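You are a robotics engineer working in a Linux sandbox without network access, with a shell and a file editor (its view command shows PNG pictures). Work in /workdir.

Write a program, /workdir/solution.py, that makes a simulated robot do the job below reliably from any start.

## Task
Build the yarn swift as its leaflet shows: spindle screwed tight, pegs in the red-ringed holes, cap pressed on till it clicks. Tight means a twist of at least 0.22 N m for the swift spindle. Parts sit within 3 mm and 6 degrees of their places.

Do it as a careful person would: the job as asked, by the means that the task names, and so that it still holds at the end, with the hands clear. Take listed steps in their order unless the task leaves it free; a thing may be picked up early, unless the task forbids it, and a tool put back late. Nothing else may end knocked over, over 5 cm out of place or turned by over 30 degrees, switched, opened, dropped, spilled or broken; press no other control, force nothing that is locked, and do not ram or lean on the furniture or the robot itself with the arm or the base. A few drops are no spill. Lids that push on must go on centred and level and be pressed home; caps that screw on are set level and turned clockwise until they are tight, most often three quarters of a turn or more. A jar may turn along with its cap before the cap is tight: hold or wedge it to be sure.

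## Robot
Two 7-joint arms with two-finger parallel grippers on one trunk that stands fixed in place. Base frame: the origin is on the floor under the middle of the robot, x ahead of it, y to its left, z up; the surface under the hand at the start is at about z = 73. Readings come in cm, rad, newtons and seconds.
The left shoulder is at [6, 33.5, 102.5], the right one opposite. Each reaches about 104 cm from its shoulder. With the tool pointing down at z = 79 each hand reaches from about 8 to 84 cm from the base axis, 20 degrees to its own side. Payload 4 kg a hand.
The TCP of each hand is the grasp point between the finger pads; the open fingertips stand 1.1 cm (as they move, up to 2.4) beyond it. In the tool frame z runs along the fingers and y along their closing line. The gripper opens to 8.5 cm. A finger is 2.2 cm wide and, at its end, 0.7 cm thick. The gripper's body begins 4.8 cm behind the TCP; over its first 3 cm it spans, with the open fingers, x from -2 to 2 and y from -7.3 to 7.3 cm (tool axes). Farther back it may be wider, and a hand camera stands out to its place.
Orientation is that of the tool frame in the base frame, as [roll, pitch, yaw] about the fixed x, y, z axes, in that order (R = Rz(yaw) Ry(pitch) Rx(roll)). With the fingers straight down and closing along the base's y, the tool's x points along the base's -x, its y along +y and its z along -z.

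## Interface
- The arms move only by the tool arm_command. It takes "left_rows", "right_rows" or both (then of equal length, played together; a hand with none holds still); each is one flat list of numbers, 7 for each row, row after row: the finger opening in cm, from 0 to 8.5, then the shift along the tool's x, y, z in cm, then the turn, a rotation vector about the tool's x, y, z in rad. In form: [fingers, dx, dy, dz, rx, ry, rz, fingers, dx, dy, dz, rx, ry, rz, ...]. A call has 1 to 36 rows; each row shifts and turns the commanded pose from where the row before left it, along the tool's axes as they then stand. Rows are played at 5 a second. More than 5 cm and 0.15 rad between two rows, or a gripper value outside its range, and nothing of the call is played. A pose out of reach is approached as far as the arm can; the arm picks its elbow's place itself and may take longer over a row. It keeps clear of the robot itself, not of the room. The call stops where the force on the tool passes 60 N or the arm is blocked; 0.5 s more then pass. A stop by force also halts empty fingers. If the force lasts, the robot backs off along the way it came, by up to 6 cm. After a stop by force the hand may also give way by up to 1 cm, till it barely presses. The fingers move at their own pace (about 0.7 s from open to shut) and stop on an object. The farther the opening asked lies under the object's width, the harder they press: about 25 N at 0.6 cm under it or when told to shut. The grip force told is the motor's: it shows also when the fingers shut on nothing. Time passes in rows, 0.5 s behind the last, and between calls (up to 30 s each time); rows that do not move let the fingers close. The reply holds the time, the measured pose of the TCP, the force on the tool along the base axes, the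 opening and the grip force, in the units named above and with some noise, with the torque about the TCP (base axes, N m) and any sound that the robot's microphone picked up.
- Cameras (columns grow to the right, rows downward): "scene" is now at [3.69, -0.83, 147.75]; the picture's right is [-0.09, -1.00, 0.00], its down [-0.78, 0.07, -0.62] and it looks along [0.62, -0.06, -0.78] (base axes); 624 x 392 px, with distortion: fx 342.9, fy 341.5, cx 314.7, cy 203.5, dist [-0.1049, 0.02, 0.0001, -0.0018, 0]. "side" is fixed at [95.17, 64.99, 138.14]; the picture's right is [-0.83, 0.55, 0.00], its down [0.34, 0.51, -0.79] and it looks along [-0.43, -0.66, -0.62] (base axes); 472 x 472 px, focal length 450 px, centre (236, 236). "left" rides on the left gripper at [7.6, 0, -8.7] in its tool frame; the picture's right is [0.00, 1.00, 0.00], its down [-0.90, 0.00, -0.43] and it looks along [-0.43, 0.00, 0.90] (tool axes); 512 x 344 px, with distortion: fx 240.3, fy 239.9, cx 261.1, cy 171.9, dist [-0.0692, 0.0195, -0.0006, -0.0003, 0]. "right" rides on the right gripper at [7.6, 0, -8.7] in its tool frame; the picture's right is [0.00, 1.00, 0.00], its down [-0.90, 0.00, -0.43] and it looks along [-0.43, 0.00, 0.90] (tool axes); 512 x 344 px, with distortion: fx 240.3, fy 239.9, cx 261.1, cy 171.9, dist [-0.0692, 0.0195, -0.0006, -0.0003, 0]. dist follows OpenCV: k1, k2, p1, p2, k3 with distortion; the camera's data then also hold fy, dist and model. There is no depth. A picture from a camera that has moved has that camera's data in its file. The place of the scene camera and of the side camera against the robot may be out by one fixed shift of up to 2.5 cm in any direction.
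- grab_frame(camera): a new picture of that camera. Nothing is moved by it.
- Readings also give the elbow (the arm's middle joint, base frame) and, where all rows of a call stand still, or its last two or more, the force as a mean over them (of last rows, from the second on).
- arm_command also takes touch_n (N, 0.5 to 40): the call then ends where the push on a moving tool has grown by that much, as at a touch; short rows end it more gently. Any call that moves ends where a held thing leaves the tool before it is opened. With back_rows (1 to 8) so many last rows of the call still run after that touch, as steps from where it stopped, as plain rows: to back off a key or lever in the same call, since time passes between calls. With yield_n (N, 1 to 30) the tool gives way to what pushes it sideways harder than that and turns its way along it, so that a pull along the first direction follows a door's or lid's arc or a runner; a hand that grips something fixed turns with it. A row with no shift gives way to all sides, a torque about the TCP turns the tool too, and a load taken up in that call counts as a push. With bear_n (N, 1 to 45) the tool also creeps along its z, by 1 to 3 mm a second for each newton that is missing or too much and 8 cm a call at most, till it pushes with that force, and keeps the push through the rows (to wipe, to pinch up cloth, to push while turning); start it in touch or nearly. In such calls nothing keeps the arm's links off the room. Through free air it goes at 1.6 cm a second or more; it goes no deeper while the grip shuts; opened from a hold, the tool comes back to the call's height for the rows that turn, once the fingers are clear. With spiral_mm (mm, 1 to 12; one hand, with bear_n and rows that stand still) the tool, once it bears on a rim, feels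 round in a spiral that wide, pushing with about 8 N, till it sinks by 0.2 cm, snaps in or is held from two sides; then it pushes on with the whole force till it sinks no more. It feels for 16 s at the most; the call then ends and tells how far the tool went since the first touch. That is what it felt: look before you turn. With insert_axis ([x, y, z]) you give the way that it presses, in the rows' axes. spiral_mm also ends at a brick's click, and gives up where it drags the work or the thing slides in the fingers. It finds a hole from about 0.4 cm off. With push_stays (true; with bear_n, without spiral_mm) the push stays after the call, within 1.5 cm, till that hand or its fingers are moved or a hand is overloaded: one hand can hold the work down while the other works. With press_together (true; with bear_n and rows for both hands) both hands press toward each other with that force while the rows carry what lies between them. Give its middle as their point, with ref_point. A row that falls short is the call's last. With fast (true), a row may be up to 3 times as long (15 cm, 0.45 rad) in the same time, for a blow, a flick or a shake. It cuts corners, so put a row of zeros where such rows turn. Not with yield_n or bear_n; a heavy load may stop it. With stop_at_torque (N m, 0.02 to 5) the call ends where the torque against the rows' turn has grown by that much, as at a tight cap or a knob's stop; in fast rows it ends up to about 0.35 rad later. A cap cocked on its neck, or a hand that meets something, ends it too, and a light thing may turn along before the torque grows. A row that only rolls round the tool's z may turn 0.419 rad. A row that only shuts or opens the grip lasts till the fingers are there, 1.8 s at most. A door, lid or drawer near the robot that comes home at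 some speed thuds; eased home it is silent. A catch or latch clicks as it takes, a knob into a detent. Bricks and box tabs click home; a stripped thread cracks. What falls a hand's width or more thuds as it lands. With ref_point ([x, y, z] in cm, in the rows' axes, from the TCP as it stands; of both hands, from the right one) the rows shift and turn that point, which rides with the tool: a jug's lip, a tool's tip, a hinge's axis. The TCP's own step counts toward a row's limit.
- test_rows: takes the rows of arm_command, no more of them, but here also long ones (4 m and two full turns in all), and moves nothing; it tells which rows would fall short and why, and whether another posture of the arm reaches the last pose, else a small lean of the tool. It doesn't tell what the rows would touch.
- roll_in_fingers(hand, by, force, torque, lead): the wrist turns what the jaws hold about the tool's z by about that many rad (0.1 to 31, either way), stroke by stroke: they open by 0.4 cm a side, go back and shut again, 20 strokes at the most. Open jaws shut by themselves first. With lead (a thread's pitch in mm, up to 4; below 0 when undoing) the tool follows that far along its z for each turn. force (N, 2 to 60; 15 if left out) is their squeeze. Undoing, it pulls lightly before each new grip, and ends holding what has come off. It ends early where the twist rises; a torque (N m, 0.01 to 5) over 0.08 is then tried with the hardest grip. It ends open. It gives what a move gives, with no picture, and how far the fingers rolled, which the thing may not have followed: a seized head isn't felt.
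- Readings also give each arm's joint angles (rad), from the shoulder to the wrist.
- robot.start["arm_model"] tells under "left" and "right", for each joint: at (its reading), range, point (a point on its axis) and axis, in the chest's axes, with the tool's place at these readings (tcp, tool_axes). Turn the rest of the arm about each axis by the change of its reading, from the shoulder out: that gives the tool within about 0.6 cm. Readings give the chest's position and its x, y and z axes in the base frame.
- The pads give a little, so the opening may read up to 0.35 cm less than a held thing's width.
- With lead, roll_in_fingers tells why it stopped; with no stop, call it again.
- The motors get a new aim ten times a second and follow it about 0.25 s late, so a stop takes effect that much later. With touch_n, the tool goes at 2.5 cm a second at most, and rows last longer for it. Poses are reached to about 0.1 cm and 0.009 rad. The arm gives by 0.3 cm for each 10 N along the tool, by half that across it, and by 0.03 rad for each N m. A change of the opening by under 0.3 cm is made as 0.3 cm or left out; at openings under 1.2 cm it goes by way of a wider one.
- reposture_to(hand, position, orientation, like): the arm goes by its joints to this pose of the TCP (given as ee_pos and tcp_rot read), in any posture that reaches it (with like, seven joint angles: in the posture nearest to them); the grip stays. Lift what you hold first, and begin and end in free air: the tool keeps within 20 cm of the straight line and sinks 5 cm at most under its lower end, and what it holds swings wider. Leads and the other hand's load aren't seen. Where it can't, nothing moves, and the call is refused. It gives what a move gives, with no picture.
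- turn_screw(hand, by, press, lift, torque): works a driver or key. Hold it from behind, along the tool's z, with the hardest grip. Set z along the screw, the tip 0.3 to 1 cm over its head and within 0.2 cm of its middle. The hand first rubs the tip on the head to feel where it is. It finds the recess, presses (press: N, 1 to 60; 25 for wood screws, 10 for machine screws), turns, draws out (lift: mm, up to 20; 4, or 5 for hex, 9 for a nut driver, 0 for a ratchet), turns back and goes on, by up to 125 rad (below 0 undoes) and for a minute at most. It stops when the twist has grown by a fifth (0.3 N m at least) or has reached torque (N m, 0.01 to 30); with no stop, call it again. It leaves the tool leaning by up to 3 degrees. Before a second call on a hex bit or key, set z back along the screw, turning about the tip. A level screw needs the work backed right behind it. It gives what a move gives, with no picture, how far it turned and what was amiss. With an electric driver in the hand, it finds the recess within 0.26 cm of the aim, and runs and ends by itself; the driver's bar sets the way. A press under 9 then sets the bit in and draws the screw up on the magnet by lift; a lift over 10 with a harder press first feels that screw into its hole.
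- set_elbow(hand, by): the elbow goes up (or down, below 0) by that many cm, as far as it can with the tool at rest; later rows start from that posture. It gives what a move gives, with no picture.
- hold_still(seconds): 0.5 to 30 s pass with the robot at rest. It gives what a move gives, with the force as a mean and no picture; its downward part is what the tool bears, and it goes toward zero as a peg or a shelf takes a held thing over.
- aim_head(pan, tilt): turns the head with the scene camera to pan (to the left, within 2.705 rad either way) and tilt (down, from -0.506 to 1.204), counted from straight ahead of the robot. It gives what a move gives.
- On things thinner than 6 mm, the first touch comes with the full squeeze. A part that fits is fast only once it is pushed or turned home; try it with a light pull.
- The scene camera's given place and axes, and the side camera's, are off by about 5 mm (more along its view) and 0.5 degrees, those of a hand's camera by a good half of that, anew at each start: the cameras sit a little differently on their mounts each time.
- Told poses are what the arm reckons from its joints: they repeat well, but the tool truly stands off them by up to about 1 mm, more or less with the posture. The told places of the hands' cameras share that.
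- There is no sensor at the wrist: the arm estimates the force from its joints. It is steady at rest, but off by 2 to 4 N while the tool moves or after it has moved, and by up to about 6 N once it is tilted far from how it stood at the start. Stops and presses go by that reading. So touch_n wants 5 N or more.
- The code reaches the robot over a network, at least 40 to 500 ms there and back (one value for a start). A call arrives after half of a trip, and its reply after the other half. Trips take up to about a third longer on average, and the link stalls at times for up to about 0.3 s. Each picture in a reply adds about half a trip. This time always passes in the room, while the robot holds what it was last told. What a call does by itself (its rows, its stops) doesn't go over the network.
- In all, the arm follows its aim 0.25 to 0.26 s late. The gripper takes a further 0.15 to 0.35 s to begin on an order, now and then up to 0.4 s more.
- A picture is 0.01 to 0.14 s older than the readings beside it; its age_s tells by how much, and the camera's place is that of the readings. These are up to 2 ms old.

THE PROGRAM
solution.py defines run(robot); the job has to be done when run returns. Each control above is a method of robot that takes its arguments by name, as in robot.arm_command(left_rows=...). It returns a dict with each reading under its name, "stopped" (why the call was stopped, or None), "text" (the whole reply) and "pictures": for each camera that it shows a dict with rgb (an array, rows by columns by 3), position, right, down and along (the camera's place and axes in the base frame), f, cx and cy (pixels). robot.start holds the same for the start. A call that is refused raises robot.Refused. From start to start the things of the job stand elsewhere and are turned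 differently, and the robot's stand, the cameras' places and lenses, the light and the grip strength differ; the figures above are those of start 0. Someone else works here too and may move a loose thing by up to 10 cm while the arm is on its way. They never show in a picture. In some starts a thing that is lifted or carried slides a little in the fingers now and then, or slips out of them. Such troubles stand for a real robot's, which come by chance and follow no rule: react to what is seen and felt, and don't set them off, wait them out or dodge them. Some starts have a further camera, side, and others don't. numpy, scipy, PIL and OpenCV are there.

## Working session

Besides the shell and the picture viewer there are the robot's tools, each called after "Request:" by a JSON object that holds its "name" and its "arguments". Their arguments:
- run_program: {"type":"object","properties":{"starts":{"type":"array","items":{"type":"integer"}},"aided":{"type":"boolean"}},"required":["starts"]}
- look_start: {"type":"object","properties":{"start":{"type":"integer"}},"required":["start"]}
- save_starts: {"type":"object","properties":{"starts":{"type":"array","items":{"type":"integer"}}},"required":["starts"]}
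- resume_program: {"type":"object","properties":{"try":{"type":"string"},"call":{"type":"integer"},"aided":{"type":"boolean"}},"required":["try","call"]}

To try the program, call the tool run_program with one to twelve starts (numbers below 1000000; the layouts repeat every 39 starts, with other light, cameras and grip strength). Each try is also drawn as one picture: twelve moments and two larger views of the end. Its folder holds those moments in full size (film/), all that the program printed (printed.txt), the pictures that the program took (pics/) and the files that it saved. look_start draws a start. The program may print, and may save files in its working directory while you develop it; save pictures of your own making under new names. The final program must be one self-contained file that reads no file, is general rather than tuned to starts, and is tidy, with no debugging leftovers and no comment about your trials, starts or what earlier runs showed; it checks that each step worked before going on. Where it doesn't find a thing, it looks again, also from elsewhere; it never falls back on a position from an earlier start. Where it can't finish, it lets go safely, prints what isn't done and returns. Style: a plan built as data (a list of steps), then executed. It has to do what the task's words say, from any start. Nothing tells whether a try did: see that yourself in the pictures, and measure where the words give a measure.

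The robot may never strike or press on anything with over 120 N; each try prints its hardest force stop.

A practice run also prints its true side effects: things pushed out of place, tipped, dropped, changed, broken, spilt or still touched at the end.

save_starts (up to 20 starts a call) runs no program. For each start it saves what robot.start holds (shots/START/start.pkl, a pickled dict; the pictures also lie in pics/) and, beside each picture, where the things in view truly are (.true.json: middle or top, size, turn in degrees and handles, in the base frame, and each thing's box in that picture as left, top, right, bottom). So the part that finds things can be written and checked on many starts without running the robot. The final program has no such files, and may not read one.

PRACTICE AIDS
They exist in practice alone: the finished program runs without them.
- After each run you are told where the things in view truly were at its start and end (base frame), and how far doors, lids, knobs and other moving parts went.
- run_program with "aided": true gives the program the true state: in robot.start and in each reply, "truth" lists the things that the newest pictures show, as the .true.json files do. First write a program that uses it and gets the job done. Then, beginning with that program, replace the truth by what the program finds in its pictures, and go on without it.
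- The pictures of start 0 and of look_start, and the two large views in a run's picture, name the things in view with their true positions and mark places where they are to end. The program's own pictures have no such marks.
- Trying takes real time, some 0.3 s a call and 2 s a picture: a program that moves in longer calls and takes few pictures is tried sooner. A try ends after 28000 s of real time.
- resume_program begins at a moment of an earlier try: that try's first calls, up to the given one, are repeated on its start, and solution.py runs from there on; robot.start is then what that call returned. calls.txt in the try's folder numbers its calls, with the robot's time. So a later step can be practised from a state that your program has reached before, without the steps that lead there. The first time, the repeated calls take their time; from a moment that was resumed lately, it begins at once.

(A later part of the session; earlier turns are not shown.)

```bash
cd /workdir && wc -l src/*.py && cat src/a_geometry.py src/b_kit.py
```

```text
  220 src/a_geometry.py
  116 src/b_kit.py
  195 src/c_vision.py
  183 src/d_finding.py
  201 src/e_arm.py
  220 src/f_planning.py
  392 src/g_cell.py
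  264 src/h_job.py
   57 src/i_plan.py
 1848 total
"""Builds the yarn swift of the leaflet with two arms and their hand cameras.

Lengths are in cm and poses are 4 x 4 matrices in the robot's base frame. Parts are
found by their colour, measured by fitting their edges, and measured again in the
fingers before they are mated. PLAN, at the end of the file, lists the steps.
"""
import re
from collections import Counter, namedtuple
from contextlib import suppress
from functools import lru_cache
from itertools import islice

import cv2
import numpy as np
from scipy.spatial import ConvexHull, cKDTree
from scipy.spatial.transform import Rotation

X, Y, Z = np.eye(3)
DEG = np.pi / 180


class Setback(Exception):
    """Something did not go as expected; the step looks again and starts over."""


# ---------------------------------------------------------------- poses

def shift(offset):
    pose = np.eye(4)
    pose[:3, 3] = offset
    return pose


def turn(vector):
    pose = np.eye(4)
    pose[:3, :3] = Rotation.from_rotvec(np.asarray(vector, float)).as_matrix()
    return pose


def flat(x, y, z, yaw=0.0):
    return shift([x, y, z]) @ turn(Z * yaw)


def twist(six):
    return shift(six[:3]) @ turn(six[3:])


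def inverse(pose):
    return np.linalg.inv(pose)


def carry(pose, points):
    return np.asarray(points) @ pose[:3, :3].T + pose[:3, 3]


def carry_each(poses, points):
    return points @ np.swapaxes(poses[..., :3, :3], -1, -2) + poses[..., None, :3, 3]


def raised(pose, by):
    return shift(Z * by) @ pose


def place_of(pose):
    return pose[:3, 3]


def yaw_of(pose):
    return np.arctan2(pose[1, 0], pose[0, 0])


def rotation_vector(matrix):
    return Rotation.from_matrix(matrix[..., :3, :3]).as_rotvec()


def wrap(angle, period=2 * np.pi):
    return (angle + period / 2) % period - period / 2


def length(vectors):
    return np.linalg.norm(vectors, axis=-1)


def unit(vectors):
    return vectors / np.maximum(length(vectors), 1e-9)[..., None]


def circle(radius, z=0.0, count=24, x=0.0):
    angles = np.arange(count) * 2 * np.pi / count
    return np.c_[x + radius * np.cos(angles), radius * np.sin(angles), np.full(count, z)]


def lattice(*axes):
    return np.stack(np.meshgrid(*axes, indexing="ij"), -1).reshape(-1, len(axes))


# ---------------------------------------------------------------- shapes

class Solid:
    """A convex body, given by its corners."""

    def __init__(self, corners):
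        self.corners = np.asarray(corners, float)
        self.hull = ConvexHull(self.corners)
        self.planes = np.unique(self.hull.equations.round(4), axis=0)
        self.low, self.high = self.corners.min(0), self.corners.max(0)

    def distance(self, points):
        return (points @ self.planes[:, :3].T + self.planes[:, 3]).max(-1)

    def hides(self, eye, points, shrink):
        """Which of the points the body covers, seen from the eye."""
        near = eye @ self.planes[:, :3].T + self.planes[:, 3] + shrink
        far = points @ self.planes[:, :3].T + self.planes[:, 3] + shrink
        cut = near / np.where(np.abs(near - far) < 1e-9, 1e-9, near - far)
        enter = np.where(near > 0, np.where(far > 0, 2, cut), 0).max(1)
        leave = np.where((near <= 0) & (far > 0), cut, 1).min(1)
        return enter < leave

    def skin(self, spacing):
        """Points spread over the surface."""
        points = []
        for a, b, c in self.corners[self.hull.simplices]:
            n = int(max(length(b - a), length(c - a), length(c - b)) / spacing * 2) + 1
            u, v = lattice(range(n + 1), range(n + 1)).T / n
            points.append((a + u[:, None] * (b - a) + v[:, None] * (c - a))[u + v <= 1.001])
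        points = np.vstack(points)
        _, first = np.unique(np.round(points / spacing), axis=0, return_index=True)
        return np.vstack([self.corners, points[first]])


def box(xs, ys, zs):
    return Solid(lattice(xs, ys, zs))


def rod(*rings, count=12):
    """A turned body through (radius, height) rings."""
    return Solid(np.vstack([circle(r, z, count) for r, z in rings]))


def line(a, b, weight=1.0):
    """Samples of a straight edge: point, tangent and weight in each row."""
    a, b = np.asarray(a, float), np.asarray(b, float)
    count = max(2, int(length(b - a) / 0.25))
    inset = min(0.15 / length(b - a), 0.35)
    points = a + np.linspace(inset, 1 - inset, count)[:, None] * (b - a)
    return np.c_[points, np.tile(unit(b - a), (count, 1)), np.full(count, weight)]


def hoop(radius, z, x=0.0, weight=1.0):
    points = circle(radius, z, int(12 + radius * 16), x)
    return np.c_[points, unit(np.cross(Z, points - [x, 0, z])), np.full(len(points), weight)]


def bend(below, ring, above):
    """The hoop where two flanks of a turned body meet, with the normals of both in each row."""
    rows = hoop(*ring)
    outward = unit(rows[:, :3] * [1, 1, 0])
    return np.hstack([rows] + [outward * dz - Z * dr for dr, dz in np.diff([below, ring, above], axis=0)])


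def outline(corners, weight=1.0):
    return np.vstack([line(a, b, weight) for a, b in zip(corners, np.roll(corners, -1, 0))])


class Shape:
    """What a thing fills (solids), which edges it shows, and its turned profiles."""

    def __init__(self, solids, edges=(), profiles=()):
        self.solids = solids
        self.edges = np.vstack([np.empty((0, 7)), *edges])
        self.low = np.min([s.low for s in solids], 0)
        self.high = np.max([s.high for s in solids], 0)
        flanks = [line([r0, 0, z0], [r1, 0, z1]) for profile in profiles
                  for (r0, z0), (r1, z1) in zip(profile, profile[1:])]
        self.flanks = np.vstack([np.empty((0, 7)), *flanks])
        bends = [bend(*rings) for profile in profiles for rings in zip(profile, profile[1:], profile[2:])]
        self.bends = np.vstack([np.empty((0, 13)), *bends])

    @lru_cache(None)
    def skin(self, spacing=0.9):
        return np.vstack([solid.skin(spacing) for solid in self.solids])

    def distance(self, points, reach=4.0):
        result = np.full(len(points), reach)
        for solid in self.solids:
            near = ((points > solid.low - reach) & (points < solid.high + reach)).all(1)
            if near.any():
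                result[near] = np.minimum(result[near], solid.distance(points[near]))
        return result

    def contours(self, eye):
        """The fixed edges, and the outline of what is turned, as it is seen from the eye."""
        r, _, z, dr, _, dz, weight = self.flanks.T
        cosine = (r + dr * (eye[2] - z) / dz) / max(np.hypot(eye[0], eye[1]), 1e-6)
        seen = np.abs(cosine) < 0.95
        facing = (self.bends[:, 7:].reshape(-1, 2, 3) * (eye - self.bends[:, None, :3])).sum(2)
        rows = [self.edges, self.bends[facing.prod(1) < 0, :7]]
        for side in (1, -1):
            angle = np.arctan2(eye[1], eye[0]) + side * np.arccos(np.clip(cosine, -1, 1))
            c, s = np.cos(angle), np.sin(angle)
            rows.append(np.c_[r * c, r * s, z, dr * c, dr * s, dz, weight][seen])
        return np.vstack(rows)


class Thing:
    def __init__(self, kind, shape, pose):
        self.kind, self.shape, self.pose = kind, shape, pose

    def at(self, pose):
        return Thing(self.kind, self.shape, pose)

    def distance(self, points):
        return self.shape.distance(carry(inverse(self.pose), points))

    def hides(self, eye, points, shrink=0.04):
        back = inverse(self.pose)
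        eye, points = carry(back, eye), carry(back, points)
        return np.any([solid.hides(eye, points, shrink) for solid in self.shape.solids], 0)


# ---------------------------------------------------------------- the kit
# Bars lie along their x with the origin in the middle of the underside. Turned parts
# stand along their z with the origin on the face that they rest on when fitted.

BARS = ("dark arm", "pale arm", "cross bar", "foot")
BORE = 0.425
FOOT_HEIGHT, ARM_HEIGHT, WASHER_HEIGHT, CAP_HEIGHT = 2.0, 1.6, 0.4, 2.6
KNOB_HEIGHT, STUD, PIN, PIN_RADIUS = 3.4, 1.8, 3.4, 0.39
PIN_TOP = KNOB_HEIGHT + PIN
TENON, TENON_RADIUS, PEG_HEIGHT, RING_AT = 1.4, 0.36, 8.2, 14.0
SURFACE_GUESS, BOARD_THICKNESS = 73.0, 0.9


def bar(span, width, height, notch_up, holes=()):
    """A bar with a half-lap notch and a bore in its middle."""
    x, y, notch, middle = span / 2, width / 2, width / 2 + 0.04, height / 2
    back, face = (0, height) if notch_up else (height, 0)
    solids = [box((-x, -notch), (-y, y), (0, height)), box((notch, x), (-y, y), (0, height)),
              box((-notch - 0.2, notch + 0.2), (-y, y), (back, middle))]
    side = [(-x, back), (x, back), (x, face), (notch, face), (notch, middle),
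            (-notch, middle), (-notch, face), (-x, face)]
    edges = [outline([(a, s * y, z) for a, z in side], 0.5) for s in (1, -1)]
    edges += [line((a, -y, z), (a, y, z)) for a, z in side]
    edges.append(hoop(BORE, middle if notch_up else height, weight=2.0))
    for a in (s * hole for hole in holes for s in (1, -1)):
        edges += [hoop(r, height, a, 2.0) for r in ((BORE, 1.25) if abs(a) == RING_AT else (BORE,))]
    edges = np.vstack(edges)
    return Shape(solids, [edges[edges[:, 2] > 0.1]])


def turned(profiles, hoops):
    solids = [rod(a, b) for profile in profiles for a, b in zip(profile, profile[1:])]
    return Shape(solids, [hoop(*ring) for ring in hoops], profiles)


KNOB_PROFILE = [(1.87, 0), (2.03, 0.18), (2.03, KNOB_HEIGHT - 0.18), (1.84, KNOB_HEIGHT)]
PEG_PROFILE = [(0.88, 0), (0.89, 0.8), (0.63, 2.9), (0.62, 4.6), (0.89, 6.6), (0.88, 7.6), (0.55, PEG_HEIGHT)]
SHAPES = {
    "foot": bar(20, 3.4, FOOT_HEIGHT, True),
    "cross bar": bar(20, 3.4, FOOT_HEIGHT, False),
    "dark arm": bar(39, 3.0, ARM_HEIGHT, True, (10, RING_AT, 18)),
    "pale arm": bar(39, 3.0, ARM_HEIGHT, False, (10, RING_AT, 18)),
    "washer": turned([[(2.0, 0), (2.0, WASHER_HEIGHT)]],
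                     [(1.99, WASHER_HEIGHT - 0.03), (2.0, 0), (0.48, WASHER_HEIGHT, 0, 2.0)]),
    "spindle": turned([[(PIN_RADIUS, -STUD), (PIN_RADIUS, 0)], KNOB_PROFILE,
                       [(PIN_RADIUS, KNOB_HEIGHT), (PIN_RADIUS, PIN_TOP - 0.18), (0.25, PIN_TOP)]],
                      [KNOB_PROFILE[0], KNOB_PROFILE[-1], (0.35, -STUD), (0.25, PIN_TOP)]),
    "peg": turned([[(TENON_RADIUS, -TENON), (TENON_RADIUS, 0)], PEG_PROFILE],
                  [(0.87, 0), (0.3, -TENON), (0.55, PEG_HEIGHT, 0, 0.5)]),
    "cap": turned([[(1.28, 0), (1.28, 1.97), (1.0, 2.45)]], [(1.27, 0), (1.0, 2.45), (BORE, 0, 0, 2.0)]),
}
# Radius and middle height of the body that a turned part lies on.
BODIES = {"spindle": (2.05, KNOB_HEIGHT / 2), "peg": (0.9, PEG_HEIGHT / 2), "cap": (1.3, CAP_HEIGHT / 2)}

# The work board has its origin in the middle of its top, with x pointing away from the robot.
BOARD_HALF = np.array([29.0, 43.0])
BOARD_CORNERS = np.c_[BOARD_HALF * [(1, 1), (-1, 1), (-1, -1), (1, -1)], np.zeros(4)]
PEG_SOCKETS = lattice((-9.0, -1.0), (-25.0, -34.0))
SPINDLE_SOCKET, WASHER_POST = np.array([-4.0, 35.0]), np.array([-14.0, 35.0])
SOCKET_HEIGHT, POST_HEIGHT = 1.6, 0.8


def block(x, y, half, height):
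    return box((x - half, x + half), (y - half, y + half), (0, height))


def board_shape():
    solids = [block(*at, 1.25, SOCKET_HEIGHT) for at in PEG_SOCKETS]
    solids += [block(*SPINDLE_SOCKET, 1.2, 2.0), block(*WASHER_POST, 1.0, POST_HEIGHT)]
    return Shape(solids, [outline(BOARD_CORNERS)[::4]])


SHAPES["board"] = board_shape()
SHAPES["leaflet"] = Shape([Solid([(x, y, z) for x, z in ((-9.8, 0), (9.7, 0), (4.4, 26.6), (3.0, 26.6))
                                  for y in (-21, 21)])])
LEAFLET_AT = np.array([19.0, 0, 0])


# ---------------------------------------------------------------- the hand

FULL_OPENING = 8.5
CAMERA = np.array([[0, -0.9028, -0.4301, 7.6], [1, 0, 0, 0], [0, -0.4301, 0.9028, -8.65], [0, 0, 0, 1]])


def fingertip(opening):
    """How far the fingertips stand beyond the TCP."""
    return np.sqrt(5.7 ** 2 - (opening / 2 - 0.55) ** 2) - 3.24


@lru_cache(None)
def finger_shape(opening):
    y, tip = opening / 2, fingertip(opening)
    solids = []
    for s in (1, -1):
        solids.append(box((-1.1, 1.1), (s * y, s * (y + 0.75)), (tip - 3.75, tip)))
        solids.append(box((-0.8, 0.8), (s * (y + 0.7), s * (y + 1.4)), (tip - 4, tip - 0.6)))
        solids.append(box((-1.4, 1.4), (s * y, s * (y + 3)), (tip - 5.4, tip - 3.75)))
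        elbow = -6.0 - 0.35 * opening
        solids.append(Solid([(x, s * a, z) for x in (-1.95, 1.95) for a, z in (
            (y + 0.1, tip - 4), (y + 3, tip - 4.2), (6.5, elbow + 0.8), (6.2, elbow - 0.8), (0.8, -8))]))
    return Shape(solids)


PAD_EDGES = [((-1.1, 4.24, -2.5), (-1.1, 4.24, 0.5)), ((-0.6, 4.25, 1.07), (0.6, 4.25, 1.07)),
             ((1.0, 4.3, 0.81), (1.0, 4.9, 0.81)), ((1.1, 4.37, -2.5), (1.1, 4.37, 0.4)),
             ((1.1, 4.4, -2.7), (1.1, 4.9, -2.7)), ((1.1, 4.88, -2.5), (1.1, 4.88, 0.4))]
OPEN_PADS = Shape([box((-1, 1), (-1, 1), (-20, -18))],
                  [line(np.multiply(a, (1, s, 1)), np.multiply(b, (1, s, 1)), 3.0)
                   for a, b in PAD_EDGES for s in (1, -1)])
PALM = Shape([box((-2, 2), (-3.8, 3.8), (-9.5, -4.6)),
              rod((3.9, -9.5), (3.9, -22), (4.7, -27), (4.7, -35)),
              box((-5.6, -2.7), (-1.6, 1.6), (-11.8, -7.8)),
              box((3.5, 9.8), (-1.5, 1.5), (-12.2, -7.9)),
              box((3.5, 8), (-4.8, 4.8), (-15.8, -13.6))])
```

```bash
cd /workdir && cat src/c_vision.py
```

```text
# ---------------------------------------------------------------- pictures

class View:
    """A hand camera's picture, freed of its distortion, where it was taken, and the hands in it."""

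    def __init__(self, picture, mount, hands):
        lens = np.array([[picture["f"], 0, picture["cx"]],
                         [0, picture.get("fy", picture["f"]), picture["cy"]], [0, 0, 1.0]])
        height, width = picture["rgb"].shape[:2]
        self.lens = lens + [[0, 0, 20], [0, 0, 12], [0, 0, 0]]
        u, v = cv2.initUndistortRectifyMap(lens, np.array(picture.get("dist", np.zeros(5)), float),
                                           None, self.lens, (width + 40, height + 24), cv2.CV_32FC1)
        self.image = cv2.remap(picture["rgb"].astype(np.float32), u, v, cv2.INTER_CUBIC,
                               borderMode=cv2.BORDER_REPLICATE)
        self.smooth = cv2.GaussianBlur(self.image, (0, 0), 0.6)
        self.inside = (u > 1) & (u < width - 2) & (v > 1) & (v < height - 2)
        told = shift(picture["position"])
        told[:3, :3] = Rotation.from_matrix(
            np.array([picture["right"], picture["down"], picture["along"]]).T).as_matrix()
        self.tool = told @ inverse(CAMERA)
        self.mount, self.hands = mount, hands

    @property
    def camera(self):
        return self.tool @ self.mount

    def project(self, points, camera=None):
        """Pixels and depths of points of the base frame."""
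        local = carry(inverse(self.camera if camera is None else camera), points) @ self.lens.T
        return local[..., :2] / np.maximum(local[..., 2:], 0.5), local[..., 2]

    def shadow(self, things, margin):
        """The pixels that the things cover, widened by a margin."""
        mask = np.zeros(self.inside.shape, np.uint8)
        for thing in things:
            for solid in thing.shape.solids:
                pixels, depth = self.project(carry(thing.pose, solid.corners))
                if (depth > 0.5).sum() > 2:
                    corners = pixels[depth > 0.5].clip(-4000, 4000).round().astype(np.int32)
                    cv2.fillConvexPoly(mask, cv2.convexHull(corners), 1)
        return cv2.dilate(mask, np.ones((2 * margin + 1,) * 2, np.uint8)) > 0


def sample(image, pixels):
    pixels = pixels.astype(np.float32)
    return cv2.remap(image, pixels[..., 0], pixels[..., 1], cv2.INTER_LINEAR)


# ---------------------------------------------------------------- fitting edges

Edges = namedtuple("Edges", "points normals weights pixels offsets strengths")


def visible_edges(view, thing, blockers):
    """The thing's edge samples that show clearly in the view: points, pixels, normals, weights."""
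    eye = place_of(view.camera)
    rows = thing.shape.contours(carry(inverse(thing.pose), eye))
    points = carry(thing.pose, rows[:, :3])
    pixels, depth = view.project(points)
    ahead, _ = view.project(carry(thing.pose, rows[:, :3] + 0.05 * rows[:, 3:6]))
    normals = unit(ahead - pixels)[:, ::-1] * [1, -1]
    keep = (depth > 3) & (length(ahead - pixels) > 0.012 * view.lens[0, 0] / np.maximum(depth, 1))
    keep &= sample(view.inside.astype(np.float32), pixels[None])[0] > 0.99
    keep[keep] = ~thing.hides(eye, points[keep], 0.06)
    for other in blockers:
        keep[keep] = ~other.hides(eye, points[keep], -0.12 if other.kind == "fingers" else 0.06)
    rows, points, pixels, normals = rows[keep], points[keep], pixels[keep], normals[keep]
    weights = rows[:, 6].copy()
    a, b = cKDTree(pixels).query_pairs(3.5, output_type="ndarray").T
    gap = np.abs(((pixels[a] - pixels[b]) * normals[a]).sum(1))
    crowded = (np.abs((normals[a] * normals[b]).sum(1)) > 0.97) & (gap > 0.6) & (gap < 2.6)
    weights[np.r_[a[crowded], b[crowded]]] *= 0.15
    return rows[:, :3], pixels, normals, weights


def seek_edges(view, thing, blockers, reach):
    """Looks across each visible edge of the thing for the steps in the picture."""
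    points, pixels, normals, weights = visible_edges(view, thing, blockers)
    if len(points) < 4:
        return None
    steps = np.arange(-reach - 1.5, reach + 1.6, 0.5)
    across = pixels[:, None] + steps[:, None] * normals[:, None]
    along = normals[:, None, ::-1] * [0.7, -0.7]
    colours = sum(sample(view.smooth, across + k * along) for k in (-1, 0, 1)) / 3
    slope = length(colours[:, 4:] - colours[:, :-4]) / 2
    before, peak, after = slope[:, :-2], slope[:, 1:-1], slope[:, 2:]
    bend = np.minimum(before - 2 * peak + after, -1e-6)
    offsets = steps[3:-3] + 0.25 * (before - after) / bend
    strength = np.where((peak > before) & (peak >= after), np.clip((peak - 2.5) / 10, 0, 1), 0)
    strength *= np.sqrt(peak / np.maximum(peak.max(1, keepdims=True), 1e-6))
    best = np.argsort(-strength, 1)[:, :3 + reach // 4]
    return Edges(points, normals, weights, pixels, np.take_along_axis(offsets, best, 1),
                 np.take_along_axis(strength, best, 1))


def match(edges, slid, slack):
    """For samples slid along their normals: the miss to the likeliest step, and its support."""
    misses = edges.offsets - slid[..., None]
    support = edges.strengths / (1 + (misses / slack) ** 2) ** 2
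    best = support.argmax(-1)[..., None]
    return np.take_along_axis(misses, best, -1)[..., 0], np.take_along_axis(support, best, -1)[..., 0]


# A sight is one thing in one view. Each of its links names an unknown twist, given in a
# frame, that moves the thing (sign 1) or the camera (sign -1).
Sight = namedtuple("Sight", "view thing blockers links")
Link = namedtuple("Link", "unknown frame sign")


def unknown(spreads, spread, frame, sign=1):
    """Adds an unknown twist with that prior spread to the list, and returns a link to it."""
    spreads.append(spread)
    return Link(len(spreads) - 1, frame, sign)


def group_links(spreads, things, spread, frame):
    """Links for things that move as one, but for the play of a bar in another's notch."""
    whole = unknown(spreads, spread, frame)
    return [[unknown(spreads, (0.02, 0.02, 0, 0, 0, 0.015), thing.pose), whole] if n and thing.kind in BARS else [whole]
            for n, thing in enumerate(things)]


def moved(sight, values):
    """A sight's thing as it stands against its view, with the unknown twists applied."""
    pose = sight.thing.pose
    for link in sight.links:
        motion = twist(values[link.unknown])
        pose = link.frame @ (motion if link.sign > 0 else inverse(motion)) @ inverse(link.frame) @ pose
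    return sight.thing.at(pose)


def sliding(sight, edges, values):
    """How far the twists have slid each sample along its normal, and how fast they do so."""
    view = sight.view
    points = carry(moved(sight, values).pose, edges.points)
    pixels, depth = view.project(points)
    rate = edges.normals @ view.lens[:2]
    rate[:, 2] -= (edges.normals * pixels).sum(1)
    rate = rate / depth[:, None] @ view.camera[:3, :3].T
    jacobian = np.zeros((len(points), len(values), 6))
    for link in sight.links:
        parts = rate, np.cross(points - place_of(link.frame), rate)
        jacobian[:, link.unknown] = link.sign * np.hstack([part @ link.frame[:3, :3] for part in parts])
    return ((pixels - edges.pixels) * edges.normals).sum(1), jacobian.reshape(len(points), -1)


def scan(sights, spreads, reach):
    """Of many twists drawn within the spreads, those under which most edge is borne out."""
    spreads, random = np.array(spreads, float), np.random.default_rng(0)
    best, found = np.zeros_like(spreads), []
    for sight in sights:
        edges = seek_edges(sight.view, sight.thing, sight.blockers, reach)
        if edges is not None:
            found.append((edges, sliding(sight, edges, best)[1]))
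    singly = [(np.eye(len(spreads))[n, :, None], 2.0) for n in reversed(range(len(spreads)))]
    for scale, slack in [(1.0, 3.5), (0.4, 2.5)] + singly + [(0.15, 2.0)]:
        trials = best + scale * spreads * random.normal(size=(400,) + spreads.shape)
        trials[0] = best
        total = -0.3 * ((trials / np.maximum(spreads, 1e-6)) ** 2).sum((1, 2))
        for edges, jacobian in found:
            total += match(edges, trials.reshape(400, -1) @ jacobian.T, slack)[1] @ edges.weights
        best = trials[total.argmax()]
    return best


def adjust(sights, spreads, reaches):
    """Finds the twists, with the given prior spreads, that lay the edges on the pictures.

    Edges are sought within each of the reaches in turn, in pixels. Returns the twists,
    and for each sight the amount of edge that is borne out and the amount that should show.
    """
    prior = 1 / np.maximum(np.ravel(spreads), 1e-5) ** 2
    values = np.zeros((len(spreads), 6))
    for reach in reaches:
        if reach > 6:
            values = scan(sights, spreads, reach)
            continue
        found = [seek_edges(s.view, moved(s, values), s.blockers, reach) for s in sights]
        for slack in (reach * 0.6, reach * 0.45, reach * 0.3):
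            normal, pull = np.diag(prior), -prior * values.ravel()
            for sight, edges in zip(sights, found):
                if edges is not None:
                    slid, jacobian = sliding(sight, edges, values)
                    miss, support = match(edges, slid, slack)
                    weighted = jacobian.T * (support * edges.weights / max(slack, 1.0))
                    normal += weighted @ jacobian
                    pull += weighted @ miss
            values += np.linalg.solve(normal, pull).reshape(-1, 6)
    scores = np.zeros((len(sights), 2))
    for score, sight, edges in zip(scores, sights, found):
        if edges is not None:
            support = match(edges, sliding(sight, edges, values)[0], 1.5)[1]
            score[:] = support @ edges.weights, edges.weights.sum()
    return values, scores
```

```bash
cd /workdir && cat src/d_finding.py src/e_arm.py
```

```text
# ---------------------------------------------------------------- finding things by colour

# Mean and spread of log(red / green), log(blue / green) and log(green), against the board's.
TINTS = {
    "board": ((0, 0, -0.1), (0.08, 0.08, 0.6)),
    "foot": ((0.46, -0.29, 0.2), (0.07, 0.07, 0.25)),
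    "cross bar": ((0.67, -0.23, -0.05), (0.08, 0.1, 0.25)),
    "dark arm": ((0.47, -0.01, -0.25), (0.08, 0.08, 0.3)),
    "pale arm": ((0.3, -0.09, 0.48), (0.1, 0.07, 0.16)),
    "washer": ((0.2, 0.15, 0.62), (0.08, 0.08, 0.22)),
    "spindle": ((0.5, -0.08, -0.45), (0.09, 0.1, 0.45)),
    "peg": ((0.71, -0.32, -0.35), (0.09, 0.11, 0.4)),
    "cap": ((1.13, 0.09, -0.5), (0.18, 0.12, 0.45)),
}
# Length, width and height of the patch of its colour that a lying part shows from above.
PATCHES = {
    "foot": (20, 3.4, 2.0), "cross bar": (20, 3.4, 2.0), "dark arm": (39, 3.0, 1.6),
    "pale arm": (39, 3.0, 1.6), "washer": (3.4, 3.4, 0.8), "spindle": (3.4, 3.4, 2.1),
    "peg": (8.0, 1.4, 0.9), "cap": (2.4, 2.4, 1.3),
}
MAP_STEP = 0.5
MAP = np.stack(np.meshgrid(np.arange(5, 115, MAP_STEP), np.arange(-80, 80, MAP_STEP), indexing="ij"), -1)


def likeness(view, kind):
    """For each pixel, how like the colour of that kind of thing it is, from 0 to 1."""
    red, green, blue = np.moveaxis(np.log(np.maximum(view.smooth, 0) + 8), -1, 0)
    tints = np.stack([red - green, blue - green, green], -1)
    board = (tints[..., 0] < -0.04) & (tints[..., 1] < -0.05) & (view.smooth[..., 1] > 35)
    if board.mean() < 0.02:
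        return np.zeros_like(red)
    mean, spread = np.float32(TINTS[kind])
    return np.exp(-0.5 * (((tints - np.median(tints[board], 0) - mean) / spread) ** 2).sum(-1))


def colour_at(points, kind, views, covers):
    """How like the kind's colour the points look, and how well they are seen."""
    total, weight = np.zeros((2,) + points.shape[:-1], np.float32)
    for view in views:
        pixels, depth = view.project(points)
        free = view.inside & ~view.shadow(view.hands + covers, 2)
        seen = sample(free.astype(np.float32), pixels) * (depth > 3) * (30 / np.maximum(depth, 15)) ** 2
        total += seen * sample(likeness(view, kind), pixels)
        weight += seen
    return total / np.maximum(weight, 1e-6), np.minimum(weight * 5, 1)


def patches(kind, size, height, yaws, views, covers, count=2):
    """The places (x, y, yaw) where a rectangle of the kind's colour shows best."""
    like, seen = colour_at(np.dstack([MAP, np.full(MAP.shape[:2], height)]), kind, views, covers)
    like = like * seen + 0.2 * (1 - seen)
    half = np.array(size) / 2
    span = np.arange(-int(length(half + 3) / MAP_STEP), int(length(half + 3) / MAP_STEP) + 1) * MAP_STEP
    x, y = np.meshgrid(span, span, indexing="ij")
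    scores = []
    for yaw in yaws:
        c, s = np.cos(yaw), np.sin(yaw)
        out = np.maximum(np.abs(c * x + s * y) - half[0], np.abs(c * y - s * x) - half[1])
        inner, rim = np.clip(0.5 - out / MAP_STEP, 0, 1), (out > 0.9) & (out < 2.4)
        scores.append(cv2.filter2D(like, -1, inner / inner.sum() - 0.7 * rim / rim.sum()))
    best, turns, found = np.max(scores, 0), np.argmax(scores, 0), []
    while len(found) < count and best.max() > (0.15 if not found else 0.7 * found[0][0]):
        cell = np.unravel_index(best.argmax(), best.shape)
        found.append((best[cell], (*MAP[cell], yaws[turns[cell]])))
        best[length(MAP - MAP[cell]) < 3] = 0
    return [place for _, place in found]


def lying(kind, x, y, z, yaw):
    """The pose of a turned part on its side, with the middle of its body over x, y."""
    radius, middle = BODIES[kind]
    return flat(x, y, z + radius, yaw) @ turn(Y * np.pi / 2) @ shift(-Z * middle)


def ways_to_rest(kind, x, y, z, yaw):
    """The poses in which a part may rest, given where its colour shows."""
    upright = flat(x, y, z, yaw)
    if kind in BARS:
        return [upright]
    if kind == "washer":
        return [upright, shift(Z * POST_HEIGHT) @ upright]
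    if kind == "peg":
        return [lying(kind, x, y, z, yaw + a) for a in (0, np.pi)]
    on_side = [lying(kind, x, y, z, a) for a in np.arange(0, 360, 20) * DEG]
    if kind == "spindle":
        return on_side + [shift(Z * 2.0) @ upright]
    return on_side + [upright, upright @ shift(Z * CAP_HEIGHT) @ turn(X * np.pi)]


def middle_of(thing):
    return carry(thing.pose, (thing.shape.low + thing.shape.high) / 2)


def refit(things, views, others, spread, reaches):
    """The one motion that fits the things to the views, and the share and amount of edge that bear it out."""
    frame, spreads = shift(middle_of(things[0])), []
    linked = list(zip(things, group_links(spreads, things, spread, frame)))
    sights = [Sight(view, thing, view.hands + others + [t for t in things if t is not thing], links)
              for view in views for thing, links in linked]
    values, scores = adjust(sights, spreads, reaches)
    amount, expected = scores.sum(0)
    return frame @ twist(values[0]) @ inverse(frame), amount / max(expected, 1.0), amount


def best_fit(candidates, views, others):
    """The candidate whose edges the views bear out best, fitted to them; None if none is."""
    def fitted(thing, reaches):
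        motion, share, amount = refit([thing], views, others, (0.6, 0.6, 0, 0, 0, 0.15), reaches)
        return thing.at(motion @ thing.pose), share, amount

    def ranked(things, reaches):
        return sorted((fitted(thing, reaches) for thing in things), key=lambda fit: -fit[2] * fit[1] ** 2)

    if len(candidates) > 4:
        candidates = [fit[0] for fit in ranked(candidates, (5,))[:4]]
    fits = ranked(candidates, (12, 4, 3, 2))
    return fits[0][0] if fits and fits[0][1] > 0.3 and fits[0][2] > 15 else None


def on_board(board, points, margin=0.0):
    local = carry(inverse(board.pose), points)
    return (np.abs(local[..., :2]) < BOARD_HALF - margin).all(-1)


def find_board(views, top):
    """The green board, as the rectangle of its size that holds the most green."""
    like, seen = colour_at(np.dstack([MAP, np.full(MAP.shape[:2], top)]), "board", views, [])
    green = cv2.morphologyEx((like * seen > 0.4).astype(np.uint8), cv2.MORPH_OPEN, np.ones((3, 3)))
    if green.sum() * MAP_STEP ** 2 < 1500:
        return None
    places = patches("board", 2 * BOARD_HALF, top, np.arange(-15, 16, 1.5) * DEG, views, [], 1)
    candidates = [Thing("board", SHAPES["board"], flat(x, y, top, yaw)) for x, y, yaw in places]
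    return best_fit(candidates, views, [])


def find(kind, views, board, others, lift=0.0):
    """A part of that kind, that high over the board, that is none of the others; or None."""
    top = board.pose[2, 3] + lift
    span, width, height = PATCHES[kind]
    yaws = np.arange(0, 180, 120 / span if span > width else 180) * DEG
    poses = []
    for x, y, yaw in patches(kind, (span, width), top + height, yaws, views, others):
        z = top if on_board(board, [x, y, top]) else top - BOARD_THICKNESS
        poses += ways_to_rest(kind, x, y, z, yaw)
    if kind == "peg":
        sockets = [board.pose @ shift([x, y, SOCKET_HEIGHT]) for x, y in PEG_SOCKETS]
        for pose in sockets:
            shaft = carry(pose, np.outer(np.arange(1, 7.5, 0.5), Z))[None]
            like, seen = colour_at(shaft, kind, views, [t for t in others if t.kind != "peg"])
            if (like * seen).mean() > 0.3 and all(t.distance(shaft[0]).min() > 0 for t in others):
                return best_fit([Thing(kind, SHAPES[kind], pose)], views, others + [board])
    return best_fit([Thing(kind, SHAPES[kind], pose) for pose in poses], views, others + [board])


def rough_mount(views):
    """Where the camera sits on the hand, by the open finger pads in its views."""
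    sights = [Sight(view, Thing("pads", OPEN_PADS, view.tool), [], [Link(0, view.camera, -1)])
              for view in views]
    values, _ = adjust(sights, [(0.3, 0.3, 0.4, 0, 0, 0.005)], (20, 4, 3, 2))
    return views[0].mount @ twist(values[0])


def calibrate(views_by_hand, bars, others):
    """How each camera sits on its hand, from the bars and the open finger pads in its views.

    Returns the mounts, and the height by which the bars truly lie above where they were found.
    """
    spreads = [(0.15,) * 3 + (0.006,) * 3] * 2 + [(0, 0, 0.15, 0, 0, 0)]
    spreads += [(1, 1, 0.02, 0.001, 0.001, 0.05)] * len(bars)
    sights = []
    for hand, views in enumerate(views_by_hand):
        for view in views:
            mount = Link(hand, view.camera, -1)
            links = [Link(2, np.eye(4), 1), Link(len(spreads), view.tool, -1), mount]
            spreads.append((0.04,) * 3 + (0.001,) * 3)
            sights.append(Sight(view, Thing("pads", OPEN_PADS, view.tool), [], [mount]))
            for n, thing in enumerate(bars):
                blockers = view.hands + others + [b for b in bars if b is not thing]
                sights.append(Sight(view, thing, blockers, [Link(3 + n, thing.pose, 1)] + links))
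    values, _ = adjust(sights, spreads, (5, 4, 3, 2, 2))
    return [views[0].mount @ twist(value) for views, value in zip(views_by_hand, values)], values[2, 2]


# ---------------------------------------------------------------- arms

ROW_SHIFT, ROW_TURN, CALL_ROWS = 4.5, 0.14, 36
EASY_POSTURE = np.array([0.1, 0.65, -0.6, 1.5, 0.35, 1.1, 2.0])
DOWN = np.diag([-1.0, 1, -1, 1])


def pointing(place, yaw, lean=0.0, lean_to=0.0):
    """A tool pose with the fingers down, their tips leaned towards the direction lean_to."""
    axis = np.array([np.sin(lean_to), -np.cos(lean_to), 0])
    return shift(place) @ turn(axis * lean) @ turn(Z * yaw) @ DOWN


def sweep(start, goal, about_tool=False, long_way=False, step=ROW_SHIFT):
    """Evenly spaced poses after start up to goal, turning about the vertical or the tool."""
    change = goal[:3, :3] @ start[:3, :3].T
    axis = start[:3, 2] if about_tool else Z
    swung = change @ axis
    swing = unit(np.cross(axis, swung)) * np.arccos(np.clip(axis @ swung, -1, 1))
    spin = rotation_vector(turn(-swing)[:3, :3] @ change) @ axis
    if long_way:
        spin -= np.copysign(2 * np.pi, spin)
    if not about_tool:
        swing = turn(-Z * spin)[:3, :3] @ swing
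    way = place_of(goal) - place_of(start)
    count = int(max(length(way) / step, np.hypot(spin, length(swing)) / ROW_TURN)) + 1
    poses = []
    for part in np.arange(1, count + 1) / count:
        turns = turn(swing * part), turn(axis * spin * part)
        pose = (turns[0] @ turns[1] if about_tool else turns[1] @ turns[0]) @ start
        pose[:3, 3] = place_of(start) + way * part
        poses.append(pose)
    return poses


class Chain:
    """An arm's joints, to tell beforehand what it can reach. Works on batches of postures."""

    def __init__(self, model, chest):
        self.at = np.array(model["at"])
        self.low, self.high = np.array(model["range"]).T
        self.points = carry(chest, model["point"])
        self.axes = unit(np.array(model["axis"]) @ chest[:3, :3].T)
        tool = shift(model["tcp"])
        tool[:3, :3] = Rotation.from_matrix(np.transpose(model["tool_axes"])).as_matrix()
        self.tool = chest @ tool
        self.shoulder = self.points[1]

    def forward(self, joints):
        """The tool's poses, and the joints' points and axes."""
        pose = np.tile(np.eye(4), (len(joints), 1, 1))
        step, points, axes = pose.copy(), [], []
        for point, axis, angles in zip(self.points, self.axes, (joints - self.at).T):
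            points.append(pose[:, :3, :3] @ point + pose[:, :3, 3])
            axes.append(pose[:, :3, :3] @ axis)
            cross = np.cross(np.eye(3), axis)
            step[:, :3, :3] = (np.eye(3) + np.sin(angles)[:, None, None] * cross
                               + (1 - np.cos(angles))[:, None, None] * (cross @ cross))
            step[:, :3, 3] = point - step[:, :3, :3] @ point
            pose = pose @ step
        return pose @ self.tool, np.stack(points, 1), np.stack(axes, 1)

    def approach(self, joints, goals, rounds, ease):
        """Postures that reach the goals, drawn towards the easy one, and by how much they miss."""
        for _ in range(rounds):
            tool, points, axes = self.forward(joints)
            error = np.c_[(goals - tool)[:, :3, 3] / 30,
                          rotation_vector(goals[:, :3, :3] @ tool[:, :3, :3].transpose(0, 2, 1))]
            miss = length(error) * 30
            error /= np.maximum(length(error) / 0.7, 1)[:, None]
            rates = np.concatenate([np.cross(axes, tool[:, None, :3, 3] - points) / 30, axes], 2)
            drift = ease * (EASY_POSTURE - joints) * [0, 0, 1, 0, 0, 0, 0]
            error -= (drift[:, None] @ rates)[:, 0]
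            gains = np.linalg.solve(rates.transpose(0, 2, 1) @ rates + 1e-3 * np.eye(6), error[..., None])
            joints = joints + drift + (rates @ gains)[..., 0]
            joints[:, 3] = np.maximum(joints[:, 3], 0.12)
        return joints, miss

    def strain(self, joints, miss):
        """A cost that grows as a posture nears the ends of its joints, and is infinite beyond."""
        room = np.minimum(joints - self.low, self.high - joints)
        cost = (np.maximum(1 - room / [0.4, 0.3, 0.4, 0.5, 0.4, 0.35, 0.6], 0) ** 2).sum(1) * 4
        return np.where((miss < 0.1) & (room > 0.1).all(1), cost, np.inf)

    def solve(self, goals):
        """Easy postures for the goals, and their strain."""
        goals = np.asarray(goals)
        joints = np.tile(EASY_POSTURE, (len(goals), 1))
        rolled = np.linalg.solve(self.forward(joints[:1])[0], goals)
        joints[:, 6] += np.arctan2(rolled[:, 1, 0] - rolled[:, 0, 1], rolled[:, 0, 0] + rolled[:, 1, 1])
        joints, _ = self.approach(joints, goals, 7, 0.5)
        joints, miss = self.approach(joints, goals, 4, 0.0)
        joints[:, 6] = wrap(joints[:, 6])
        return joints, self.strain(joints, miss)

    def can_follow(self, joints, poses):
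        """Whether the arm gets along the poses from that posture, without winding up its wrist."""
        joints = joints[None]
        for pose in poses[::2] + poses[-1:]:
            joints, miss = self.approach(joints, pose[None], 3, 0.1)
            beyond = np.maximum(self.low - joints, joints - self.high)[0]
            if miss[0] > 1.0 or (beyond > [0, 0, 0, 0, 0, 0.05, 0.3]).any():
                return False
        return True


class Arm:
    """One arm with its hand: what it was told, what it reads, and what it holds."""

    def __init__(self, robot, side):
        self.robot, self.side = robot, side
        self.sign = 1 if side == "left" else -1
        chest = shift(robot.start["chest position"])
        chest[:3, :3] = np.transpose(robot.start["chest axes"])
        self.chain = Chain(robot.start["arm_model"][side], chest)
        self.mount = CAMERA
        self.other = self.held = self.held_name = self.destination = None
        self.heard_click = False
        self.take_in(robot.start, True)
        self.opening = min(self.width, FULL_OPENING)

    def take_in(self, reply, anew):
        """Keeps a reply's readings; anew says that the arm now aims where it stands."""
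        def read(name):
            return np.array(reply[f"{self.side}_{name}"], float)

        self.pose = shift(read("ee_pos"))
        self.pose[:3, :3] = Rotation.from_euler("xyz", read("tcp_rot")).as_matrix()
        self.joints, self.width = read("joint angles"), float(read("width"))
        self.force, self.moment = read("wrist_force"), read("moment")
        self.stopped = reply["stopped"]
        self.heard_click |= bool(re.search("heard:.*(snap|click)", reply["text"]))
        if anew or self.stopped:
            self.aim = self.pose

    def call(self, control, **arguments):
        """One of the robot's controls that moves the hand by itself."""
        self.take_in(getattr(self.robot, control)(hand=self.side, **arguments), True)

    def rows_through(self, poses):
        rows = []
        for pose in poses:
            step = inverse(self.aim) @ pose
            rows += [self.opening, *place_of(step), *rotation_vector(step)]
            self.aim = pose
        return [float(number) for number in rows]

    def fell_short(self):
        off = inverse(self.aim) @ self.pose
        if length(place_of(off)) > 1.0 or length(rotation_vector(off)) > 0.08:
            self.aim = self.pose
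            return True
        return bool(self.stopped)

    def go(self, goal, step=ROW_SHIFT, **options):
        """A straight move that comes to rest."""
        return play({self: sweep(self.aim, goal, step=step) + [goal]}, **options)

    def fingers(self, opening):
        self.opening = float(np.clip(opening, 0, FULL_OPENING))
        play({self: [self.aim]})

    def grips(self, width):
        """Whether the fingers stand as they do on a thing that wide."""
        return abs(self.width - width + 0.1) < 0.45

    def look(self):
        picture = self.robot.grab_frame(camera=self.side)["pictures"][self.side]
        own = [thing for thing in self.body() if thing.kind != "palm"]
        return View(picture, self.mount, own + self.other.body())

    def body(self):
        """The hand as it stands, and what it holds."""
        things = [Thing("fingers", finger_shape(round(self.width, 1)), self.pose),
                  Thing("palm", PALM, self.pose)]
        return things + ([self.held.at(self.pose @ self.held.pose)] if self.held else [])


def play(moves, **options):
    """Moves each arm through its poses, one to a row. Tells whether they got to the last."""
    count = max(map(len, moves.values()))
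    moves = {arm: poses + poses[-1:] * (count - len(poses)) for arm, poses in moves.items()}
    for first in range(0, count, CALL_ROWS):
        rows = {f"{arm.side}_rows": arm.rows_through(poses[first:first + CALL_ROWS])
                for arm, poses in moves.items()}
        reply = next(iter(moves)).robot.arm_command(**rows, **options)
        for arm in moves:
            arm.take_in(reply, "bear_n" in options)
        if any([arm.fell_short() for arm in moves]):
            return False
    return True


def fly(moves):
    """Plays a long move, after which the arms aim anew from where they have got to."""
    arrived = play(moves)
    for arm in moves:
        arm.aim = arm.pose
    return arrived
```

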